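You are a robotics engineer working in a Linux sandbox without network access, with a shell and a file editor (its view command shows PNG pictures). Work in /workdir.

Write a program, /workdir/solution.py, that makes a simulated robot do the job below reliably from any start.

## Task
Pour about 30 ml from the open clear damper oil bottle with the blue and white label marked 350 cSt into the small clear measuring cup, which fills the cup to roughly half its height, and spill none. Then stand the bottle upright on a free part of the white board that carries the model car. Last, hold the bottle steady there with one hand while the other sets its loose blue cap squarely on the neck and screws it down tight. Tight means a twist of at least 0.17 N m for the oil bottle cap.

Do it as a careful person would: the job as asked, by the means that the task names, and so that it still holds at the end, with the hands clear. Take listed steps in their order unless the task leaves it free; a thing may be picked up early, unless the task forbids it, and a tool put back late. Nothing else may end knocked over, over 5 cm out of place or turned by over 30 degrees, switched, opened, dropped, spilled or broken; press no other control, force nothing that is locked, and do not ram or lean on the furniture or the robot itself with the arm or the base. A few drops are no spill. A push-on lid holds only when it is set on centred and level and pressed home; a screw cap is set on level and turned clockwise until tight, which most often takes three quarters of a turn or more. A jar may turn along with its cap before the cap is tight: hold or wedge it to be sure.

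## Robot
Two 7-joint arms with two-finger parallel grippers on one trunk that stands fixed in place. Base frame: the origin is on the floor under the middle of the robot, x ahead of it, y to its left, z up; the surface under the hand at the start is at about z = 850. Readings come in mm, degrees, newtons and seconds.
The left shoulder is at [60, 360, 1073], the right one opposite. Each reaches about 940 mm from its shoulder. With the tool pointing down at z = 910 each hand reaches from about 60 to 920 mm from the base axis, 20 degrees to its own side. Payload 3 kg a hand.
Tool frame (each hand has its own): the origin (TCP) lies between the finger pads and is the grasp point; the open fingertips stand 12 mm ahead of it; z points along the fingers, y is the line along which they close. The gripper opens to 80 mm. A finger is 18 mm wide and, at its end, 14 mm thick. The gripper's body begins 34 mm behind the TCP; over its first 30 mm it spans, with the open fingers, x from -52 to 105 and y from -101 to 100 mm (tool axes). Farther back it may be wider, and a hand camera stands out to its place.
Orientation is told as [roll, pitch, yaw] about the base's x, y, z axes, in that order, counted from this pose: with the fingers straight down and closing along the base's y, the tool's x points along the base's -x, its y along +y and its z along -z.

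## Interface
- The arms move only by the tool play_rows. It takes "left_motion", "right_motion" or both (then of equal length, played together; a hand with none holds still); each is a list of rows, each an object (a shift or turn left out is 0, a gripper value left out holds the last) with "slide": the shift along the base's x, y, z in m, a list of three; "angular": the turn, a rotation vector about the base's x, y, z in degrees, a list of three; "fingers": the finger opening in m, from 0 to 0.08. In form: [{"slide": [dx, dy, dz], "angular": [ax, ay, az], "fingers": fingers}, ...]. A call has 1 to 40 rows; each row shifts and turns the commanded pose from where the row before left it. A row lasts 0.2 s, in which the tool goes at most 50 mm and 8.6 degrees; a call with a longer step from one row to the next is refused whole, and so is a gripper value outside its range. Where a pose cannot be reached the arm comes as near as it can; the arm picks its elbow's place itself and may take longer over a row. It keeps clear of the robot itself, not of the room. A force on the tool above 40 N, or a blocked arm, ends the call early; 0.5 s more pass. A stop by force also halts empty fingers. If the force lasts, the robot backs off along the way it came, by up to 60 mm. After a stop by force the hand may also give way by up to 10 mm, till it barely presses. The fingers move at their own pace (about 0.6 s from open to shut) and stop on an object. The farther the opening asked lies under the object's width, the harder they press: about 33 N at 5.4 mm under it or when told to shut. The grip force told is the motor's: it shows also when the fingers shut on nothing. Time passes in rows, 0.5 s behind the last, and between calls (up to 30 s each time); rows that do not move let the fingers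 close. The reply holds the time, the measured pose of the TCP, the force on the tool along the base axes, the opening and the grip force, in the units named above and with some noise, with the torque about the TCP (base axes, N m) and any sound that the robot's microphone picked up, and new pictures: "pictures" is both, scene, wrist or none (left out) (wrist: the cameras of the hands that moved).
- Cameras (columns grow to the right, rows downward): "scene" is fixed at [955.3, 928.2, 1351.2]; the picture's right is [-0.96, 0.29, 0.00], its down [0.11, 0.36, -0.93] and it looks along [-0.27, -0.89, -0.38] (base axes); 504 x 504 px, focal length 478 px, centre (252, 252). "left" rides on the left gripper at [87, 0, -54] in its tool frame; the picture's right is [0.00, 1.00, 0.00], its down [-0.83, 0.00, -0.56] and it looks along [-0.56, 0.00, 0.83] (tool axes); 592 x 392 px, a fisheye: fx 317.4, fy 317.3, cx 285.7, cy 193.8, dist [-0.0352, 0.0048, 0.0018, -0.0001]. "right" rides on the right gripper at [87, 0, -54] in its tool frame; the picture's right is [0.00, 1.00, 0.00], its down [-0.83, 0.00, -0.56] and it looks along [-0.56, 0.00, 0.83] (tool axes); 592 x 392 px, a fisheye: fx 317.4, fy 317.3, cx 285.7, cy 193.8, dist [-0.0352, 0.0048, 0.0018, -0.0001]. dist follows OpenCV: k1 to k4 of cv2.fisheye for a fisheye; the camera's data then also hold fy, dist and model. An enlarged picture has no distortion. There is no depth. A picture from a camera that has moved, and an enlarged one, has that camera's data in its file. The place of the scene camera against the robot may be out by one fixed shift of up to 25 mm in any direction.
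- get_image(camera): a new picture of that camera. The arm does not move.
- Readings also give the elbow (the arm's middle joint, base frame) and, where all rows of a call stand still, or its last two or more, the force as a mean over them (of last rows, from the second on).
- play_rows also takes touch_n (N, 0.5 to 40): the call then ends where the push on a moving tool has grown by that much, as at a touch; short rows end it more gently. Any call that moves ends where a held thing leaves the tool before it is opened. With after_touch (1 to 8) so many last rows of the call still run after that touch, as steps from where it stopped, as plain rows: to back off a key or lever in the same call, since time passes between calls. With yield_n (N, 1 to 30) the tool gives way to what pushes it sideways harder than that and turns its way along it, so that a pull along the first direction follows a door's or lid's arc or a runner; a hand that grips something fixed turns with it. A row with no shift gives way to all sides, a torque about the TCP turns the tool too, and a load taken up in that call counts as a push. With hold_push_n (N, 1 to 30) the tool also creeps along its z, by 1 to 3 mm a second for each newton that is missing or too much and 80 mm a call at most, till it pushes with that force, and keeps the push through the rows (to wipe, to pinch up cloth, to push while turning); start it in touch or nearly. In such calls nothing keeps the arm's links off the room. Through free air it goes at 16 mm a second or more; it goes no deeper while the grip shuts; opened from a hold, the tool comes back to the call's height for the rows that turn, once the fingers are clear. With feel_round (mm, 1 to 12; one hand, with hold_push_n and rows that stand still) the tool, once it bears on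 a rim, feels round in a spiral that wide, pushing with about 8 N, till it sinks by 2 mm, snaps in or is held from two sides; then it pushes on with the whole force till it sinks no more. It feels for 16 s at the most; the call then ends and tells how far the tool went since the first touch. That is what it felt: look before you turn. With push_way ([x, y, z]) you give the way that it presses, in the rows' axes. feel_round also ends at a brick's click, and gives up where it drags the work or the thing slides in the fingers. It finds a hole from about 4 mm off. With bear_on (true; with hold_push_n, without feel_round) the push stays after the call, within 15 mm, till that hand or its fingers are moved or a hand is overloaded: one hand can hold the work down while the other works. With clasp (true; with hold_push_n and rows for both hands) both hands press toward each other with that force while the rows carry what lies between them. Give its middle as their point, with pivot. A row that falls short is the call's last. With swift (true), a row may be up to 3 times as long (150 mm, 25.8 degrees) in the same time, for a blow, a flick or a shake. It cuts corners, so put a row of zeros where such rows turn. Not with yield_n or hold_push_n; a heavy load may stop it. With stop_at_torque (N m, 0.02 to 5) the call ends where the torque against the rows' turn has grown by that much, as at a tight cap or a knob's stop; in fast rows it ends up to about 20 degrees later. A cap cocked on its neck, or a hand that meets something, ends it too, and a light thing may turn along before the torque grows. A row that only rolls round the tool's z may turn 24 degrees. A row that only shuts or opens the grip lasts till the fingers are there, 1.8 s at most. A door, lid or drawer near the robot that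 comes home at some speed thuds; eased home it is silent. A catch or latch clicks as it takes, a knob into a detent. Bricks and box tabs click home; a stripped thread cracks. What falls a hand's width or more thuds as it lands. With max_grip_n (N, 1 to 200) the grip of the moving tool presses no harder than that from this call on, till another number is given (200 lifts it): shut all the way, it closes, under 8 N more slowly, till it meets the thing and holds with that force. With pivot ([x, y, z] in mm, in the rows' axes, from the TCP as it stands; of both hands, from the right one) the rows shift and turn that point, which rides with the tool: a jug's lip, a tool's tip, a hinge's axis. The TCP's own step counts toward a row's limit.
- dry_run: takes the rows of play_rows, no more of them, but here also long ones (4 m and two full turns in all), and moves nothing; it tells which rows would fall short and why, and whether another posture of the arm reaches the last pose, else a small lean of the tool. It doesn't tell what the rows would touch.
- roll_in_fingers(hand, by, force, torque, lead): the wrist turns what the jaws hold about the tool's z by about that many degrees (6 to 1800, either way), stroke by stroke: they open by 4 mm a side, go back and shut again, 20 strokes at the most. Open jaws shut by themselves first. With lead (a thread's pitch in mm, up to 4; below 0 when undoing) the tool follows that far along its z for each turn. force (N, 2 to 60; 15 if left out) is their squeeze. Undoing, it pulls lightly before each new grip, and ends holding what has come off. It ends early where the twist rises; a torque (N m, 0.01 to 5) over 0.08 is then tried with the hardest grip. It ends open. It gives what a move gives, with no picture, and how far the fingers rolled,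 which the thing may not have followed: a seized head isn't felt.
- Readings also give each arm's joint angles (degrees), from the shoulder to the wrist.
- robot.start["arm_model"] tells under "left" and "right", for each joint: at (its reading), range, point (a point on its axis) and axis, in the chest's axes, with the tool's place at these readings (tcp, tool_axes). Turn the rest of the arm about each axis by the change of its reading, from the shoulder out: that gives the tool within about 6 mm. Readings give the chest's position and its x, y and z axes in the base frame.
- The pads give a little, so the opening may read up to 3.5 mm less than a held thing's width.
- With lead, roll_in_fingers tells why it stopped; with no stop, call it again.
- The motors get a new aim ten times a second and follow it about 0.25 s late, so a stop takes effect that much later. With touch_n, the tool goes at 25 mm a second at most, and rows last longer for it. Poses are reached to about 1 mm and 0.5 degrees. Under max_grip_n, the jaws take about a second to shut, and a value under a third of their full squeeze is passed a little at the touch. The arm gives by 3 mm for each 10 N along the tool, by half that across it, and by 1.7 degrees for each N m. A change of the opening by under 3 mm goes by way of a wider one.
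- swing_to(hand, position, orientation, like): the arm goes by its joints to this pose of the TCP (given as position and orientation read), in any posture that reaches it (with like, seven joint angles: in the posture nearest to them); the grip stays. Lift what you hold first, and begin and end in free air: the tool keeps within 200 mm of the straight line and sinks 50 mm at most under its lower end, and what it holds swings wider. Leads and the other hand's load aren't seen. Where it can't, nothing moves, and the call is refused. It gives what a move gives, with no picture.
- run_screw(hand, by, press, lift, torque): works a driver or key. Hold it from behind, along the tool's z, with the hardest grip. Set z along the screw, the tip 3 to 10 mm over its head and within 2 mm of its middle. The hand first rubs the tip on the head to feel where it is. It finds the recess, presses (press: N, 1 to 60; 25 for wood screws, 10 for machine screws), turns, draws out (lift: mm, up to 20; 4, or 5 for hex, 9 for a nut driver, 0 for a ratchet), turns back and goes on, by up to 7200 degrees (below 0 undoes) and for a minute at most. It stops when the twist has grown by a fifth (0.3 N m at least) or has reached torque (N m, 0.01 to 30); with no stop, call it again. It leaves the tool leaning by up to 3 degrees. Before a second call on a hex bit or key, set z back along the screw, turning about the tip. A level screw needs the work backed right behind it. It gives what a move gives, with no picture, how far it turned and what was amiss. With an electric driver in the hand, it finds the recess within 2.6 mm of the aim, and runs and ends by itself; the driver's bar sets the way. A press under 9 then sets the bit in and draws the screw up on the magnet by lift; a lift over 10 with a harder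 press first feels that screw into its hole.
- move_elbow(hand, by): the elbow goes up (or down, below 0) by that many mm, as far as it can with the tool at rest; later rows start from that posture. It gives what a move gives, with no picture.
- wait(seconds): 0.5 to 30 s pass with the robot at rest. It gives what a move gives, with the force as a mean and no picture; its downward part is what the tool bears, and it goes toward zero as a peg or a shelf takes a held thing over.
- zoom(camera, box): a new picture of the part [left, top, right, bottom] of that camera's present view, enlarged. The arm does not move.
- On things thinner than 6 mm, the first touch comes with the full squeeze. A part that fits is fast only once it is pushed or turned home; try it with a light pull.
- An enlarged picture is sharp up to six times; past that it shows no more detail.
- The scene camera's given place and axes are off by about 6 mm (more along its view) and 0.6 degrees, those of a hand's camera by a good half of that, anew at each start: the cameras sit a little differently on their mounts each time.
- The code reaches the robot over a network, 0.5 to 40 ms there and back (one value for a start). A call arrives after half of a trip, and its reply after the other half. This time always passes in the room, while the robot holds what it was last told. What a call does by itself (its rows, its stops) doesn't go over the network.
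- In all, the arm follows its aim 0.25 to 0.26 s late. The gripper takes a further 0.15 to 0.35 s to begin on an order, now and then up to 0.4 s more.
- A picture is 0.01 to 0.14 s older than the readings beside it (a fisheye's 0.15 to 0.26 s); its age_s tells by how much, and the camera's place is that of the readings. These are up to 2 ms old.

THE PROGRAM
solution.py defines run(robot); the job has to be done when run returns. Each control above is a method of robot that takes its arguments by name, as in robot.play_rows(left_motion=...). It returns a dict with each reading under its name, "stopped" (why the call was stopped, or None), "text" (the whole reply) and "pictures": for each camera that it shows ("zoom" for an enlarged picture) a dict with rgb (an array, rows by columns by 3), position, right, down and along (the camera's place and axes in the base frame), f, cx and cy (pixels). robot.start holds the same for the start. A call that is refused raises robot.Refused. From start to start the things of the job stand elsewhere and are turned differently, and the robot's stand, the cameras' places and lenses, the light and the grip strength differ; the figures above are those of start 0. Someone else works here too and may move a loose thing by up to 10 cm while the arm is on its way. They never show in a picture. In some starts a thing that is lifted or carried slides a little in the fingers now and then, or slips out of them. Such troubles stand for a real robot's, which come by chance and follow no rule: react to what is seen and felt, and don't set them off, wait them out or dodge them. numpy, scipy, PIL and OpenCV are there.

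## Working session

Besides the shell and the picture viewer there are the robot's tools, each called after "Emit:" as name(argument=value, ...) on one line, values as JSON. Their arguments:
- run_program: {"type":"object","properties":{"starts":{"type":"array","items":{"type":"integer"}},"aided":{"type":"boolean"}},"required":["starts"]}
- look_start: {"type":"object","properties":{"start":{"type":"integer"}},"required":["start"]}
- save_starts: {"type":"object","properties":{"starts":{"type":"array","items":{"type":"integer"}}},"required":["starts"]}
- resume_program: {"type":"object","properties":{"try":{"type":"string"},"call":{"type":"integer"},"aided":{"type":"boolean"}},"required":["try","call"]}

Start 0 reads:
time_s: 0.0
left_position: [549.3, 213.6, 1231.0]
left_orientation: [0.0, 0.0, 0.0]
left_ft_force: [-0.6, 0.7, -0.1]
left_torque: [0.02, -0.02, -0.01]
left_opening: 80.1
left_gripper_force: 0.1
left_joint angles: [10.1, -9.1, 5.9, 105.3, 0.9, 83.7, 15.9]
left_elbow: [90.5, 346.7, 1398.7]
right_position: [514.7, -173.7, 1184.0]
right_orientation: [0.0, 0.0, 0.0]
right_ft_force: [-0.3, 0.0, -0.6]
right_torque: [-0.01, -0.01, 0.04]
right_opening: 79.8
right_gripper_force: 0.0
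right_joint angles: [13.7, -12.9, 7.8, 116.1, 1.8, 76.7, 20.9]
right_elbow: [65.8, -348.7, 1401.2]
chest position: [0.1, -0.2, 1072.9]
chest axes: [[1.0, -0.0002, 0.0], [0.0002, 1.0, 0.0], [0.0, 0.0, 1.0]]
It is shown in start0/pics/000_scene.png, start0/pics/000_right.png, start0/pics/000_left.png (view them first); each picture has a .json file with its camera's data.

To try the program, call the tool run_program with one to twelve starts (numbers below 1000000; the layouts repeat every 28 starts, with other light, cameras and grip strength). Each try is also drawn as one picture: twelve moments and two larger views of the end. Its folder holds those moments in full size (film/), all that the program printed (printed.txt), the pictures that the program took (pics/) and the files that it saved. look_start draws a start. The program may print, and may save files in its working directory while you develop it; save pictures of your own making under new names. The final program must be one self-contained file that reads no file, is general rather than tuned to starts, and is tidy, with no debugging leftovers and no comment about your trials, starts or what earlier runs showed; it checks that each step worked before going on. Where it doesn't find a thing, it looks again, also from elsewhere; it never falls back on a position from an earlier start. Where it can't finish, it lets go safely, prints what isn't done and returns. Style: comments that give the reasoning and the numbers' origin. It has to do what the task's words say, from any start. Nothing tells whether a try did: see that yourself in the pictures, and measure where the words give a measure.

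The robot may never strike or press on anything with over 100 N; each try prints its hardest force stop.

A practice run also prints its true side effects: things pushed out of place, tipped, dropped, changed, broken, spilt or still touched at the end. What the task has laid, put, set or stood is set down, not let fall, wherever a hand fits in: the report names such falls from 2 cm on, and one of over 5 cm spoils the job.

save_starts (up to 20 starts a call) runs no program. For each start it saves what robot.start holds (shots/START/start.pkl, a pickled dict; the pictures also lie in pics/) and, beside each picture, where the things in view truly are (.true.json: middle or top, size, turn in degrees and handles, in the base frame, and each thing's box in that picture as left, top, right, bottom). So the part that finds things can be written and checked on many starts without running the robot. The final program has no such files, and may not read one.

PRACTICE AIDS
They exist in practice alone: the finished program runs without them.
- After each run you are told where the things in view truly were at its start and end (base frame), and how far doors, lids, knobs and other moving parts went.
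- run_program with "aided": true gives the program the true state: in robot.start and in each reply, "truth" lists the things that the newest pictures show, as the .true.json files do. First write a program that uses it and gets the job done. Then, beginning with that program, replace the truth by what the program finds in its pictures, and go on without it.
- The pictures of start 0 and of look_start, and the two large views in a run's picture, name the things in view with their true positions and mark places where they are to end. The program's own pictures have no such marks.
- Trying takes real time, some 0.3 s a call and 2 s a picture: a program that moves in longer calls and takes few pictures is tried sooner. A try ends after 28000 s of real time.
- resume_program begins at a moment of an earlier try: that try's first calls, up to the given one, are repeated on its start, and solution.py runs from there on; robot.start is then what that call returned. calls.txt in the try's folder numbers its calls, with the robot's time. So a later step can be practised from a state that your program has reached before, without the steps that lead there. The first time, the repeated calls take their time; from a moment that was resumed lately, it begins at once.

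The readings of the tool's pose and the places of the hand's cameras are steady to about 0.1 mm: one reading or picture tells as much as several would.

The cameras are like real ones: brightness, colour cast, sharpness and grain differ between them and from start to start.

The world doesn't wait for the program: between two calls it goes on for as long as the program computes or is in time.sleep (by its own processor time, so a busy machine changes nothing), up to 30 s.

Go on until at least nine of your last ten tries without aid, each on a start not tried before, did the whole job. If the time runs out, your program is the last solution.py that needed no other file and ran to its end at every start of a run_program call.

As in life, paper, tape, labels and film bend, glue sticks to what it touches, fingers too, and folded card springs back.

```bash
cd /workdir; ls -laR . | head -60; nproc; free -g; python3 -c "import numpy, scipy, cv2, PIL; print(numpy.__version__, scipy.__version__, cv2.__version__, PIL.__version__)"; python3 --version; pip list 2>/dev/null
```

```text
.:
total 16
drwxr-xr-x  4 agent agent 4096 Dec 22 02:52 .
drwxr-xr-x 22 root  root  4096 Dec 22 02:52 ..
drwxr-xr-x  2 agent agent 4096 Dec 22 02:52 pics
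drwxr-xr-x  3 agent agent 4096 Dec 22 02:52 start0

./pics:
total 8
drwxr-xr-x 2 agent agent 4096 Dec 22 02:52 .
drwxr-xr-x 4 agent agent 4096 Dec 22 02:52 ..

./start0:
total 12
drwxr-xr-x 3 agent agent 4096 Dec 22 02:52 .
drwxr-xr-x 4 agent agent 4096 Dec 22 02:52 ..
drwxr-xr-x 2 agent agent 4096 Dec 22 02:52 pics

./start0/pics:
total 1100
drwxr-xr-x 2 agent agent   4096 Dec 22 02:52 .
drwxr-xr-x 3 agent agent   4096 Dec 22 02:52 ..
-rw-r--r-- 1 agent agent    269 Jan  1  1970 000_left.json
-rw-r--r-- 1 agent agent 352831 Jan  1  1970 000_left.png
-rw-r--r-- 1 agent agent    269 Jan  1  1970 000_right.json
-rw-r--r-- 1 agent agent 326520 Jan  1  1970 000_right.png
-rw-r--r-- 1 agent agent    196 Jan  1  1970 000_scene.json
-rw-r--r-- 1 agent agent 418323 Jan  1  1970 000_scene.png
2
               total        used        free      shared  buff/cache   available
Mem:               3           0           3           0           0           3
Swap:              0           0           0
2.3.5 1.16.1 4.12.0 12.3.0
Python 3.13.15
```

View /workdir/start0/pics/000_scene.png

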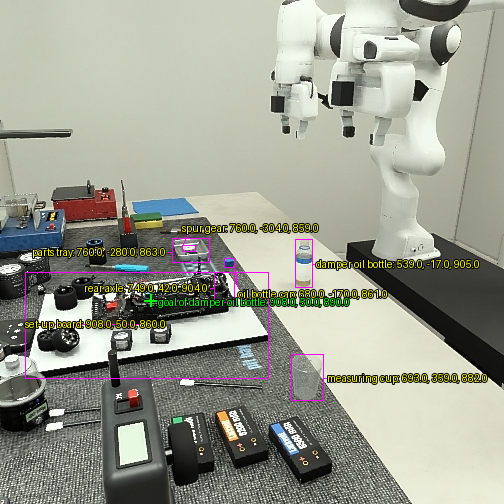

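View /workdir/start0/pics/000_left.png

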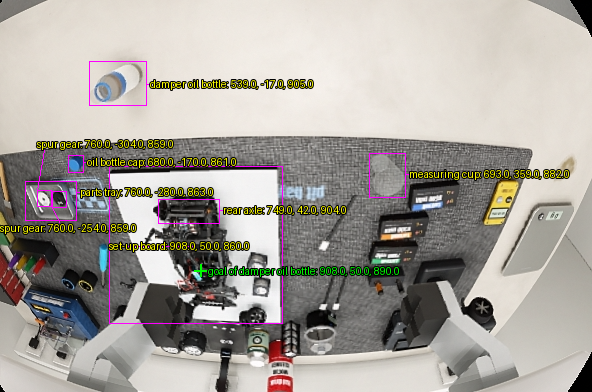

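View /workdir/start0/pics/000_right.png

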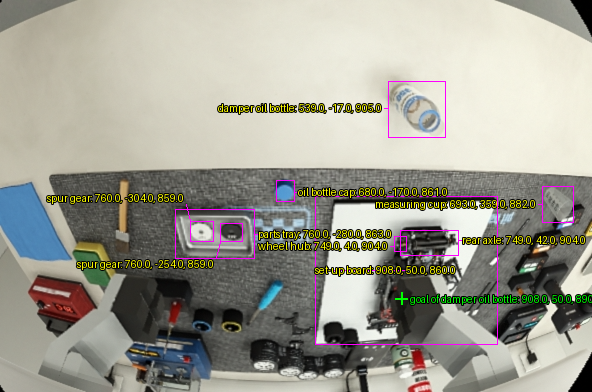

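Emit:
save_starts(starts=[0,1,2,3,4,5,6,7,8,9,10,11,12,13,14,15,16,17,18,19])

```text
shots/0: start.pkl, pics/000_scene.true.json, pics/000_right.true.json, pics/000_left.true.json
shots/1: start.pkl, pics/000_scene.true.json, pics/000_right.true.json, pics/000_left.true.json
shots/2: start.pkl, pics/000_scene.true.json, pics/000_right.true.json, pics/000_left.true.json
shots/3: start.pkl, pics/000_scene.true.json, pics/000_right.true.json, pics/000_left.true.json
shots/4: start.pkl, pics/000_scene.true.json, pics/000_right.true.json, pics/000_left.true.json
shots/5: start.pkl, pics/000_scene.true.json, pics/000_right.true.json, pics/000_left.true.json
shots/6: start.pkl, pics/000_scene.true.json, pics/000_right.true.json, pics/000_left.true.json
shots/7: start.pkl, pics/000_scene.true.json, pics/000_right.true.json, pics/000_left.true.json
shots/8: start.pkl, pics/000_scene.true.json, pics/000_right.true.json, pics/000_left.true.json
shots/9: start.pkl, pics/000_scene.true.json, pics/000_right.true.json, pics/000_left.true.json
shots/10: start.pkl, pics/000_scene.true.json, pics/000_right.true.json, pics/000_left.true.json
shots/11: start.pkl, pics/000_scene.true.json, pics/000_right.true.json, pics/000_left.true.json
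shots/12: start.pkl, pics/000_scene.true.json, pics/000_right.true.json, pics/000_left.true.json
shots/13: start.pkl, pics/000_scene.true.json, pics/000_right.true.json, pics/000_left.true.json
shots/14: start.pkl, pics/000_scene.true.json, pics/000_right.true.json, pics/000_left.true.json
shots/15: start.pkl, pics/000_scene.true.json, pics/000_right.true.json, pics/000_left.true.json
shots/16: start.pkl, pics/000_scene.true.json, pics/000_right.true.json, pics/000_left.true.json
shots/17: start.pkl, pics/000_scene.true.json, pics/000_right.true.json, pics/000_left.true.json
shots/18: start.pkl, pics/000_scene.true.json, pics/000_right.true.json, pics/000_left.true.json
shots/19: start.pkl, pics/000_scene.true.json, pics/000_right.true.json, pics/000_left.true.json
```

```bash
cd /workdir; cat start0/pics/*.json; ls -R shots | head -40
```

```text
{"position": [462.1, 213.9, 1285.8], "right": [0.0002, 1.0, 0.0015], "down": [0.8275, -0.001, 0.5615], "along": [0.5615, 0.0011, -0.8275], "f": 317.4, "cx": 285.7, "cy": 193.8, "fy": 317.3, "dist": [-0.0352, 0.0048, 0.0018, -0.0001], "model": "fisheye", "age_s": 0.217}{"position": [428.4, -173.3, 1237.8], "right": [-0.0, 1.0, 0.0011], "down": [0.8275, -0.0006, 0.5614], "along": [0.5614, 0.0009, -0.8275], "f": 317.4, "cx": 285.7, "cy": 193.8, "fy": 317.3, "dist": [-0.0352, 0.0048, 0.0018, -0.0001], "model": "fisheye", "age_s": 0.244}{"position": [955.3, 928.2, 1351.2], "right": [-0.9564, 0.2922, 0.0], "down": [0.1096, 0.3589, -0.9269], "along": [-0.2708, -0.8865, -0.3753], "f": 477.6, "cx": 252.0, "cy": 252.0, "age_s": 0.052}shots:
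0
1
10
11
12
13
14
15
16
17
18
19
2
3
4
5
6
7
8
9

shots/0:
pics
start.pkl

shots/0/pics:
000_left.json
000_left.png
000_left.true.json
000_right.json
000_right.png
000_right.true.json
000_scene.json
000_scene.png
000_scene.true.json

shots/1:
pics
start.pkl
```

```bash
cd /workdir; cat shots/0/pics/000_scene.true.json; echo; cat shots/0/pics/000_left.true.json; echo; python3 -c "
import pickle
s=pickle.load(open('shots/0/start.pkl','rb'))
for k,v in s.items():
    if k=='pictures':
        for c,p in v.items(): print(c,{a:(b if a!='rgb' else b.shape) for a,b in p.items()})
    else: print(k,repr(v))
"
```

```text
{"time_s": 0.0, "things": [{"name": "damper oil bottle", "centre": [539.0, -17.0, 905.0], "size": [37.0, 37.0, 110.0], "yaw": -8.0, "tilt": 0, "foot_top_z": [850.0, 960.0], "box": [295, 239, 312, 287]}, {"name": "measuring cup", "centre": [693.0, 359.0, 882.0], "size": [48.0, 47.0, 58.0], "yaw": -15.0, "tilt": 0, "foot_top_z": [853.0, 911.0], "box": [291, 354, 323, 400]}, {"name": "set-up board", "centre": [908.0, 50.0, 860.0], "size": [295.0, 419.0, 14.0], "yaw": -90.0, "tilt": 0, "foot_top_z": [853.0, 867.0], "box": [25, 272, 268, 378]}, {"name": "oil bottle cap", "centre": [680.0, -170.0, 861.0], "size": [26.0, 26.0, 16.0], "yaw": -90.0, "tilt": 0, "foot_top_z": [853.0, 869.0], "box": [224, 258, 234, 267]}, {"name": "wheel hub", "centre": [749.0, 4.0, 904.0], "moves": "turns", "axis": [0.0, -1.0, 0.0], "pivot": [749.0, 6.0, 904.0], "now": 0.0, "shut_open": [0.0, 360.0]}, {"name": "spur gear", "centre": [760.0, -254.0, 859.0], "size": [34.0, 34.0, 4.0], "yaw": -90.0, "tilt": 0, "foot_top_z": [857.0, 861.0]}, {"name": "rear axle", "centre": [749.0, 42.0, 904.0], "moves": "turns", "axis": [0.0, -1.0, 0.0], "pivot": [749.0, 96.0, 904.0], "now": 0.0, "shut_open":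 [0.0, 360.0], "box": [214, 272, 234, 302]}, {"name": "parts tray", "centre": [760.0, -280.0, 863.0], "size": [120.0, 85.0, 20.0], "yaw": -90.0, "tilt": 0, "foot_top_z": [853.0, 873.0], "box": [172, 238, 209, 262]}, {"name": "spur gear", "centre": [760.0, -304.0, 859.0], "size": [36.0, 36.0, 4.0], "yaw": -90.0, "tilt": 0, "foot_top_z": [857.0, 861.0], "box": [182, 245, 195, 251]}]}
{"time_s": 0.0, "things": [{"name": "damper oil bottle", "centre": [539.0, -17.0, 905.0], "size": [37.0, 37.0, 110.0], "yaw": -8.0, "tilt": 0, "foot_top_z": [850.0, 960.0], "box": [89, 61, 146, 105]}, {"name": "measuring cup", "centre": [693.0, 359.0, 882.0], "size": [48.0, 47.0, 58.0], "yaw": -15.0, "tilt": 0, "foot_top_z": [853.0, 911.0], "box": [369, 153, 405, 197]}, {"name": "set-up board", "centre": [908.0, 50.0, 860.0], "size": [295.0, 419.0, 14.0], "yaw": -90.0, "tilt": 0, "foot_top_z": [853.0, 867.0], "box": [109, 166, 282, 323]}, {"name": "oil bottle cap", "centre": [680.0, -170.0, 861.0], "size": [26.0, 26.0, 16.0], "yaw": -90.0, "tilt": 0, "foot_top_z": [853.0, 869.0], "box": [68, 155, 83, 172]}, {"name": "wheel hub", "centre": [749.0, 4.0, 904.0], "moves": "turns", "axis": [0.0, -1.0, 0.0], "pivot": [749.0, 6.0, 904.0], "now": 0.0, "shut_open": [0.0, 360.0]}, {"name": "spur gear", "centre": [760.0, -254.0, 859.0], "size": [34.0, 34.0, 4.0], "yaw": -90.0, "tilt": 0, "foot_top_z": [857.0, 861.0], "box": [52, 191, 66, 207]}, {"name": "rear axle", "centre": [749.0, 42.0, 904.0], "moves": "turns", "axis": [0.0, -1.0, 0.0], "pivot": [749.0, 96.0, 904.0], "now": 0.0, "shut_open": [0.0, 360.0], "box": [158, 199, 219, 223]}, {"name": "parts tray", "centre": [760.0, -280.0, 863.0], "size": [120.0, 85.0, 20.0], "yaw": -90.0, "tilt": 0, "foot_top_z": [853.0, 873.0], "box": [25, 181, 76, 220]},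 {"name": "spur gear", "centre": [760.0, -304.0, 859.0], "size": [36.0, 36.0, 4.0], "yaw": -90.0, "tilt": 0, "foot_top_z": [857.0, 861.0], "box": [37, 190, 51, 206]}]}
stopped None
text 'time_s: 0.0\nleft_position: [549.3, 213.6, 1231.0]\nleft_orientation: [0.0, 0.0, 0.0]\nleft_ft_force: [-0.6, 0.7, -0.1]\nleft_torque: [0.02, -0.02, -0.01]\nleft_opening: 80.1\nleft_gripper_force: 0.1\nleft_joint angles: [10.1, -9.1, 5.9, 105.3, 0.9, 83.7, 15.9]\nleft_elbow: [90.5, 346.7, 1398.7]\nright_position: [514.7, -173.7, 1184.0]\nright_orientation: [0.0, 0.0, 0.0]\nright_ft_force: [-0.3, 0.0, -0.6]\nright_torque: [-0.01, -0.01, 0.04]\nright_opening: 79.8\nright_gripper_force: 0.0\nright_joint angles: [13.7, -12.9, 7.8, 116.1, 1.8, 76.7, 20.9]\nright_elbow: [65.8, -348.7, 1401.2]\nchest position: [0.1, -0.2, 1072.9]\nchest axes: [[1.0, -0.0002, 0.0], [0.0002, 1.0, 0.0], [0.0, 0.0, 1.0]]'
time_s 0.0
left_position [549.3, 213.6, 1231.0]
left_orientation [0.0, 0.0, 0.0]
left_ft_force [-0.6, 0.7, -0.1]
left_torque [0.02, -0.02, -0.01]
left_opening 80.1
left_gripper_force 0.1
left_joint angles [10.1, -9.1, 5.9, 105.3, 0.9, 83.7, 15.9]
left_elbow [90.5, 346.7, 1398.7]
right_position [514.7, -173.7, 1184.0]
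right_orientation [0.0, 0.0, 0.0]
right_ft_force [-0.3, 0.0, -0.6]
right_torque [-0.01, -0.01, 0.04]
right_opening 79.8
right_gripper_force 0.0
right_joint angles [13.7, -12.9, 7.8, 116.1, 1.8, 76.7, 20.9]
right_elbow [65.8, -348.7, 1401.2]
chest position [0.1, -0.2, 1072.9]
chest axes [[1.0, -0.0002, 0.0], [0.0002, 1.0, 0.0], [0.0, 0.0, 1.0]]
scene {'position': array([ 955.3,  928.2, 1351.2]), 'right': array([-0.9564,  0.2922,  0.    ]), 'down': array([ 0.1096,  0.3589, -0.9269]), 'along': array([-0.2708, -0.8865, -0.3753]), 'f': 477.6, 'cx': 252.0, 'cy': 252.0, 'age_s': 0.052, 'rgb': (504, 504, 3)}
right {'position': array([ 428.4, -173.3, 1237.8]), 'right': array([-0.    ,  1.    ,  0.0011]), 'down': array([ 8.275e-01, -6.000e-04,  5.614e-01]), 'along': array([ 0.5614,  0.0009, -0.8275]), 'f': 317.4, 'cx': 285.7, 'cy': 193.8, 'fy': 317.3, 'dist': array([-0.0352,  0.0048,  0.0018, -0.0001]), 'model': 'fisheye', 'age_s': 0.244, 'rgb': (392, 592, 3)}
left {'position': array([ 462.1,  213.9, 1285.8]), 'right': array([2.0e-04, 1.0e+00, 1.5e-03]), 'down': array([ 0.8275, -0.001 ,  0.5615]), 'along': array([ 0.5615,  0.0011, -0.8275]), 'f': 317.4, 'cx': 285.7, 'cy': 193.8, 'fy': 317.3, 'dist': array([-0.0352,  0.0048,  0.0018, -0.0001]), 'model': 'fisheye', 'age_s': 0.217, 'rgb': (392, 592, 3)}
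arm_model {'left': {'at': [10.13, -9.08, 5.93, 105.3, 0.94, 83.73, 15.87], 'range': [[-164.0, 164.0], [-99.0, 99.0], [-164.0, 164.0], [6.0, 174.0], [-164.0, 164.0], [-33.0, 179.0], [-209.0, 119.0]], 'point': [[60.0, 360.0, 0.0], [60.0, 360.0, 0.0], [10.9, 368.8, 312.0], [89.2, 346.1, 325.0], [464.6, 237.9, 365.0], [464.6, 237.9, 365.0], [549.2, 213.8, 258.0]], 'axis': [[0.0, 0.0, -1.0], [0.1759, 0.9844, 0.0], [0.1553, -0.0277, -0.9875], [0.2755, 0.9612, 0.0163], [-0.956, 0.2721, 0.1093], [0.2738, 0.9618, -0.0001], [0.0001, 0.0, 1.0]], 'slides': [False, False, False, False, False, False, False], 'tcp': [549.2, 213.8, 158.0], 'tool_axes': [[-1.0, 0.0002, 0.0001], [0.0002, 1.0, 0.0], [-0.0001, 0.0, -1.0]]}, 'right': {'at': [13.68, -12.87, 7.77, 116.1, 1.78, 76.67, 20.86], 'range': [[-164.0, 164.0], [-99.0, 99.0], [-164.0, 164.0], [6.0, 174.0], [-164.0, 164.0], [-33.0, 179.0], [-209.0, 119.0]], 'point': [[60.0, -360.0, 0.0], [60.0, -360.0, 0.0], [-8.4, -376.6, 308.1], [66.4, -347.0, 326.3], [432.4, -204.8, 317.9], [432.4, -204.8, 317.9], [514.6, -173.5, 210.9]], 'axis': [[0.0, 0.0, 1.0], [-0.2365, 0.9716, 0.0], [-0.2165, -0.0527, 0.9749], [-0.3624, 0.9315, -0.0301], [0.9093, 0.3463, -0.2306], [-0.3559, 0.9345, 0.0], [-0.0001, 0.0, -1.0]], 'slides': [False, False, False, False, False, False, False], 'tcp': [514.6, -173.5, 110.9], 'tool_axes': [[-1.0, 0.0002, 0.0001], [0.0002, 1.0, 0.0], [-0.0001, 0.0, -1.0]]}}
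```

Emit:
save_starts(starts=[20,21,22,23,24,25,26,27])

```text
shots/20: start.pkl, pics/000_scene.true.json, pics/000_right.true.json, pics/000_left.true.json
shots/21: start.pkl, pics/000_scene.true.json, pics/000_right.true.json, pics/000_left.true.json
shots/22: start.pkl, pics/000_scene.true.json, pics/000_right.true.json, pics/000_left.true.json
shots/23: start.pkl, pics/000_scene.true.json, pics/000_right.true.json, pics/000_left.true.json
shots/24: start.pkl, pics/000_scene.true.json, pics/000_right.true.json, pics/000_left.true.json
shots/25: start.pkl, pics/000_scene.true.json, pics/000_right.true.json, pics/000_left.true.json
shots/26: start.pkl, pics/000_scene.true.json, pics/000_right.true.json, pics/000_left.true.json
shots/27: start.pkl, pics/000_scene.true.json, pics/000_right.true.json, pics/000_left.true.json
```

```bash
cd /workdir; mkdir -p dev view; cat > dev/tab.py <<'E'
import pickle, json, numpy as np, sys, glob
for i in sorted(int(p.split('/')[1]) for p in glob.glob('shots/*/start.pkl')):
    s=pickle.load(open(f'shots/{i}/start.pkl','rb'))
    T={}
    for c in ['scene','left','right']:
        for t in json.load(open(f'shots/{i}/pics/000_{c}.true.json'))['things']:
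            T[t['name']]=t
    out=f'{i:2d} '
    for n in ['damper oil bottle','measuring cup','oil bottle cap','set-up board']:
        t=T.get(n)
        out+=f"| {[int(x) for x in t['centre']]} {[int(x) for x in t['size']]} {t['yaw']:.0f} " if t else '| none '
    print(out)
    print('     L',s['left_position'],s['left_orientation'],'R',s['right_position'],'ch',s['chest position'],'cam',s['pictures']['scene']['position'], [n for n in T if n not in ['damper oil bottle','measuring cup','oil bottle cap','set-up board','wheel hub','spur gear','rear axle','parts tray']])
E
python3 dev/tab.py
cat > dev/mont.py <<'E'
import pickle, numpy as np, cv2, sys
def mont(ims, cols):
    h=max(i.shape[0] for i in ims); w=max(i.shape[1] for i in ims)
    rows=(len(ims)+cols-1)//cols
    M=np.zeros((rows*h,cols*w,3),np.uint8)
    for k,i in enumerate(ims):
        M[(k//cols)*h:(k//cols)*h+i.shape[0],(k%cols)*w:(k%cols)*w+i.shape[1]]=i
    return M
if __name__=='__main__':
    for cam in ['scene','left','right']:
        for b in range(0,28,12):
            ims=[]
            for i in range(b,min(b+12,28)):
                im=pickle.load(open(f'shots/{i}/start.pkl','rb'))['pictures'][cam]['rgb'][:,:,::-1].copy()
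                cv2.putText(im,str(i),(10,30),0,1,(0,0,255),2); ims.append(im)
            cv2.imwrite(f'view/m_{cam}_{b}.png',mont(ims,4 if cam=='scene' else 3))
E
python3 dev/mont.py
```

```text
 0 | [539, -17, 905] [37, 37, 110] -8 | [693, 359, 882] [48, 47, 58] -15 | [680, -170, 861] [26, 26, 16] -90 | [908, 50, 860] [295, 419, 14] -90 
     L [549.3, 213.6, 1231.0] [0.0, 0.0, 0.0] R [514.7, -173.7, 1184.0] ch [0.1, -0.2, 1072.9] cam [ 955.3  928.2 1351.2] []
 1 | [525, -213, 905] [37, 37, 110] 42 | [681, 371, 882] [48, 47, 58] 18 | [680, -170, 861] [26, 26, 16] -90 | [908, 50, 860] [295, 419, 14] -90 
     L [514.9, 189.2, 1178.6] [0.0, 0.0, 0.0] R [566.5, -243.3, 1249.0] ch [0.1, -0.0, 1073.0] cam [1110.6  884.  1300.8] ['plus battery lead']
 2 | [379, 182, 905] [37, 37, 110] -156 | [628, 481, 882] [48, 47, 58] -94 | [630, -120, 861] [26, 26, 16] -90 | [858, 100, 860] [295, 419, 14] -90 
     L [446.2, 439.3, 1214.9] [-0.1, 0.0, 0.0] R [521.9, -81.1, 1207.6] ch [-0.1, 0.0, 1073.1] cam [1197.5 -556.  1320.3] ['battery pack']
 3 | [542, 214, 905] [37, 37, 110] 13 | [640, 337, 882] [48, 47, 58] 9 | [630, -170, 861] [26, 26, 16] -90 | [858, 50, 860] [295, 419, 14] -90 
     L [435.5, 376.7, 1199.8] [0.0, 0.0, 0.0] R [597.7, -117.8, 1244.2] ch [0.0, -0.2, 1072.8] cam [1058.7  836.9 1290.9] ['plus battery lead', 'model car chassis', 'battery pack', 'car stand']
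 4 | [514, 74, 905] [37, 37, 110] 38 | [663, 309, 882] [48, 47, 58] 99 | [630, -120, 861] [26, 26, 16] -90 | [858, 100, 860] [295, 419, 14] -90 
     L [499.7, 264.6, 1208.1] [0.0, 0.0, 0.0] R [635.0, -149.0, 1187.9] ch [0.0, -0.0, 1073.0] cam [  51.1  643.2 1363.3] ['pinion gear', 'nut driver', 'hex driver', 'dusting brush', 'model car chassis', 'plus battery lead']
 5 | [404, 42, 905] [37, 37, 110] 163 | [641, 339, 882] [48, 47, 58] 56 | [630, -170, 861] [26, 26, 16] -90 | [858, 50, 860] [295, 419, 14] -90 
     L [507.9, 341.9, 1154.1] [0.0, 0.0, 0.0] R [647.3, -157.5, 1166.3] ch [-0.1, 0.1, 1073.0] cam [ 141.3 -724.6 1208.3] ['pinion gear', 'battery pack', 'model car chassis', 'plus battery lead', 'nut driver', 'car stand', 'tie rod']
 6 | [425, -14, 905] [37, 37, 110] 62 | [574, 459, 882] [48, 47, 58] 155 | [580, -120, 861] [26, 26, 16] -90 | [808, 100, 860] [295, 419, 14] -90 
     L [540.7, 349.0, 1211.3] [0.0, 0.0, 0.0] R [472.5, -109.9, 1250.4] ch [0.0, 0.2, 1073.0] cam [1091.6 -593.8 1270.3] ['cleaning swab', 'battery pack', 'plus battery lead', 'transmitter power switch', 'gear grease lid', 'minus battery lead', 'jar holder', 'gear grease jar']
 7 | [530, -246, 905] [37, 37, 110] 161 | [623, 231, 882] [48, 47, 58] 177 | none | [858, 0, 860] [295, 419, 14] -90 
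     L [611.6, 131.4, 1144.8] [0.0, 0.0, 0.0] R [527.3, -415.2, 1164.4] ch [0.0, 0.0, 1072.9] cam [ 868.4 -924.4 1275.4] ['pinion gear', 'plus battery lead', 'minus battery lead', 'model car chassis', 'car stand', 'gear grease lid', 'cleaning swab', 'jar holder', 'gear grease jar', 'dusting brush', 'tie rod']
 8 | [417, 188, 905] [37, 37, 110] 70 | [660, 360, 882] [48, 47, 58] -102 | [630, -170, 861] [26, 26, 16] -90 | [858, 50, 860] [295, 419, 14] -90 
     L [493.0, 304.7, 1214.4] [0.0, 0.0, 0.0] R [610.6, -121.3, 1215.0] ch [0.0, 0.2, 1073.0] cam [ 420.2 -811.7 1274.4] ['pinion gear', 'model car chassis', 'plus battery lead', 'car stand', 'tie rod', 'battery pack']
 9 | [382, 76, 905] [37, 37, 110] -22 | [656, 329, 882] [48, 47, 58] -53 | [630, -120, 861] [26, 26, 16] -90 | [858, 100, 860] [295, 419, 14] -90 
     L [518.1, 270.7, 1196.4] [0.0, 0.0, 0.0] R [570.1, -199.2, 1149.9] ch [0.0, -0.1, 1073.2] cam [ 771.  -764.7 1432.8] ['dusting brush', 'pinion gear', 'hex driver', 'nut driver', 'plus battery lead', 'cleaning swab']
10 | [500, 257, 905] [37, 37, 110] 53 | [663, 388, 882] [48, 47, 58] 114 | [630, -120, 861] [26, 26, 16] -90 | [858, 100, 860] [295, 419, 14] -90 
     L [505.7, 464.6, 1236.2] [0.0, 0.0, 0.0] R [557.3, -54.6, 1233.6] ch [-0.0, 0.0, 1073.0] cam [ 776.7 1000.7 1275.5] ['battery pack', 'plus battery lead', 'model car chassis']
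11 | [460, -14, 905] [37, 37, 110] 57 | [652, 371, 882] [48, 47, 58] 6 | [630, -120, 861] [26, 26, 16] -90 | [858, 100, 860] [295, 419, 14] -90 
     L [594.5, 275.1, 1157.8] [0.0, 0.0, 0.0] R [522.2, -167.7, 1170.2] ch [-0.0, -0.2, 1073.1] cam [ 196.4  882.6 1290. ] ['pinion gear', 'plus battery lead', 'cleaning swab', 'minus battery lead', 'model car chassis', 'gear grease lid', 'jar holder']
12 | [539, 137, 905] [37, 37, 110] -53 | [675, 265, 882] [48, 47, 58] 117 | [680, -170, 861] [26, 26, 16] -90 | [908, 50, 860] [295, 419, 14] -90 
     L [556.6, 340.1, 1179.6] [0.0, 0.0, 0.0] R [528.7, -84.9, 1149.2] ch [-0.2, 0.2, 1072.9] cam [  781.3 -1083.4  1557.7] ['battery pack', 'cleaning swab', 'model car chassis', 'car stand']
13 | [396, -22, 905] [37, 37, 110] 39 | [628, 402, 882] [48, 47, 58] -172 | [630, -170, 861] [26, 26, 16] -90 | [858, 50, 860] [295, 419, 14] -90 
     L [478.0, 279.1, 1150.0] [0.0, 0.0, 0.0] R [522.4, -209.0, 1176.4] ch [0.1, -0.0, 1073.0] cam [ 849.8 -780.1 1326.3] ['battery pack', 'cleaning swab', 'dusting brush', 'plus battery lead']
14 | [512, -207, 905] [37, 37, 110] 132 | [581, 384, 882] [48, 47, 58] 3 | [580, -220, 861] [26, 26, 16] -90 | [808, 0, 860] [295, 419, 14] -90 
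     L [600.6, 193.2, 1212.6] [0.0, 0.0, 0.0] R [596.9, -329.9, 1147.0] ch [0.1, -0.0, 1073.0] cam [  75.6 -618.9 1353.8] ['dusting brush', 'hex driver', 'plus battery lead', 'nut driver', 'driver stand']
15 | [409, 122, 905] [37, 37, 110] -123 | [698, 354, 882] [48, 47, 58] -47 | none | [908, 100, 860] [295, 419, 14] -90 
     L [599.8, 343.3, 1153.9] [0.0, 0.0, 0.0] R [333.5, -41.6, 1175.1] ch [0.0, -0.0, 1073.1] cam [ 325.9 -762.9 1303.9] ['battery pack', 'cleaning swab', 'plus battery lead', 'minus battery lead', 'gear grease lid', 'jar holder', 'gear grease jar', 'model car chassis', 'car stand']
16 | [532, -113, 905] [37, 37, 110] 102 | [689, 328, 882] [48, 47, 58] -98 | [680, -170, 861] [26, 26, 16] -90 | [908, 50, 860] [295, 419, 14] -90 
     L [633.6, 258.2, 1172.6] [0.0, 0.0, 0.0] R [494.7, -274.4, 1211.4] ch [-0.0, 0.0, 1073.2] cam [ 132.  -595.9 1348.8] ['cleaning swab', 'battery pack', 'minus battery lead', 'gear grease lid', 'model car chassis', 'jar holder', 'gear grease jar', 'car stand', 'tie rod']
17 | [519, -212, 905] [37, 37, 110] -116 | [633, 371, 882] [48, 47, 58] 36 | [580, -170, 861] [26, 26, 16] -90 | [808, 50, 860] [295, 419, 14] -90 
     L [597.5, 192.7, 1240.6] [0.0, 0.0, 0.0] R [490.2, -288.6, 1213.9] ch [-0.0, -0.0, 1072.9] cam [ 879.6  878.3 1299.8] ['plus battery lead', 'pinion gear', 'minus battery lead', 'model car chassis', 'gear grease lid', 'tie rod', 'jar holder']
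18 | [341, 196, 905] [37, 37, 110] -104 | [624, 410, 882] [48, 47, 58] -7 | [580, -120, 861] [26, 26, 16] -90 | [808, 100, 860] [295, 419, 14] -90 
     L [504.0, 428.7, 1159.2] [0.0, 0.0, 0.0] R [519.2, -39.8, 1227.6] ch [0.1, 0.0, 1073.1] cam [ 297.9  962.3 1380.8] ['battery pack', 'cleaning swab', 'transmitter power switch', 'transmitter steering wheel', 'lap timer reset key', 'plus battery lead', 'model car chassis']
19 | [548, 38, 905] [37, 37, 110] -52 | [675, 313, 882] [48, 47, 58] -70 | [680, -170, 861] [26, 26, 16] -90 | [908, 50, 860] [295, 419, 14] -90 
     L [514.0, 327.1, 1249.5] [0.0, 0.0, 0.0] R [643.9, -266.1, 1249.1] ch [-0.1, -0.0, 1073.0] cam [ 181.2 -625.1 1338. ] ['dusting brush']
20 | [499, -87, 905] [37, 37, 110] -89 | [624, 383, 882] [48, 47, 58] 149 | [630, -170, 861] [26, 26, 16] -90 | [858, 50, 860] [295, 419, 14] -90 
     L [577.2, 231.8, 1171.2] [0.0, 0.0, 0.0] R [553.8, -229.3, 1194.0] ch [-0.1, -0.0, 1072.9] cam [  941.  -1121.7  1243.7] ['pinion gear', 'plus battery lead', 'cleaning swab', 'model car chassis', 'gear grease lid', 'car stand', 'jar holder']
21 | [519, -226, 905] [37, 37, 110] 13 | [616, 248, 882] [48, 47, 58] -57 | [580, -170, 861] [26, 26, 16] -90 | [808, 50, 860] [295, 419, 14] -90 
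     L [505.2, 91.5, 1149.0] [0.0, 0.0, 0.0] R [566.7, -307.3, 1222.2] ch [0.1, -0.0, 1073.2] cam [ 126.  -640.8 1310.3] ['pinion gear', 'plus battery lead', 'minus battery lead', 'model car chassis', 'car stand', 'tie rod', 'gear grease lid']
22 | [539, 215, 905] [37, 37, 110] -161 | [649, 292, 882] [48, 47, 58] 140 | [630, -170, 861] [26, 26, 16] -90 | [858, 50, 860] [295, 419, 14] -90 
     L [458.2, 321.4, 1218.9] [0.0, 0.0, 0.0] R [576.9, -125.4, 1169.3] ch [0.1, 0.2, 1073.0] cam [ 218.7 -670.8 1245.6] ['pinion gear', 'model car chassis', 'plus battery lead', 'car stand', 'tie rod', 'nut driver']
23 | [475, 165, 905] [37, 37, 110] -132 | [702, 271, 882] [48, 47, 58] -87 | [680, -170, 861] [26, 26, 16] -90 | [908, 50, 860] [295, 419, 14] -90 
     L [509.4, 313.3, 1169.2] [0.0, 0.0, 0.0] R [516.9, -114.8, 1224.7] ch [0.2, -0.1, 1072.9] cam [ 993.3 -773.8 1341.3] ['battery pack', 'cleaning swab']
24 | [473, -45, 905] [37, 37, 110] 45 | [628, 373, 882] [48, 47, 58] 137 | [630, -170, 861] [26, 26, 16] -90 | [858, 50, 860] [295, 419, 14] -90 
     L [539.2, 275.6, 1155.3] [0.0, 0.0, 0.0] R [664.1, -184.3, 1179.4] ch [0.2, -0.0, 1073.1] cam [ 307.8 -713.2 1328.7] ['pinion gear', 'cleaning swab', 'nut driver', 'battery pack', 'model car chassis', 'hex driver', 'plus battery lead']
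25 | [532, 174, 905] [37, 37, 110] -130 | [648, 236, 882] [48, 47, 58] -178 | [630, -170, 861] [26, 26, 16] -90 | [858, 50, 860] [295, 419, 14] -90 
     L [553.5, 313.9, 1204.5] [0.0, 0.0, 0.0] R [565.2, -171.9, 1149.1] ch [0.1, -0.2, 1073.0] cam [ 169.9  753.4 1201.1] ['pinion gear', 'battery pack', 'plus battery plug', 'model car chassis', 'cleaning swab', 'minus battery lead', 'plus battery lead']
26 | [517, -117, 905] [37, 37, 110] -66 | [641, 255, 882] [48, 47, 58] 22 | [630, -220, 861] [26, 26, 16] -90 | [858, 0, 860] [295, 419, 14] -90 
     L [626.3, 251.8, 1167.3] [0.0, 0.0, 0.0] R [596.1, -304.6, 1147.9] ch [-0.0, 0.1, 1073.0] cam [ 376.5 -803.6 1321.8] ['cleaning swab', 'battery pack', 'dusting brush', 'plus battery lead', 'gear grease lid', 'pinion gear']
27 | [530, 160, 905] [37, 37, 110] -11 | [733, 187, 882] [48, 47, 58] -94 | [630, -220, 861] [26, 26, 16] -90 | [858, 0, 860] [295, 419, 14] -90 
     L [542.7, 373.2, 1156.8] [0.0, 0.0, 0.0] R [609.9, -167.9, 1178.2] ch [-0.2, -0.0, 1072.9] cam [1229.6 -631.8 1236.9] ['pinion gear', 'battery pack', 'model car chassis', 'plus battery lead', 'minus battery lead', 'transmitter steering wheel']
```

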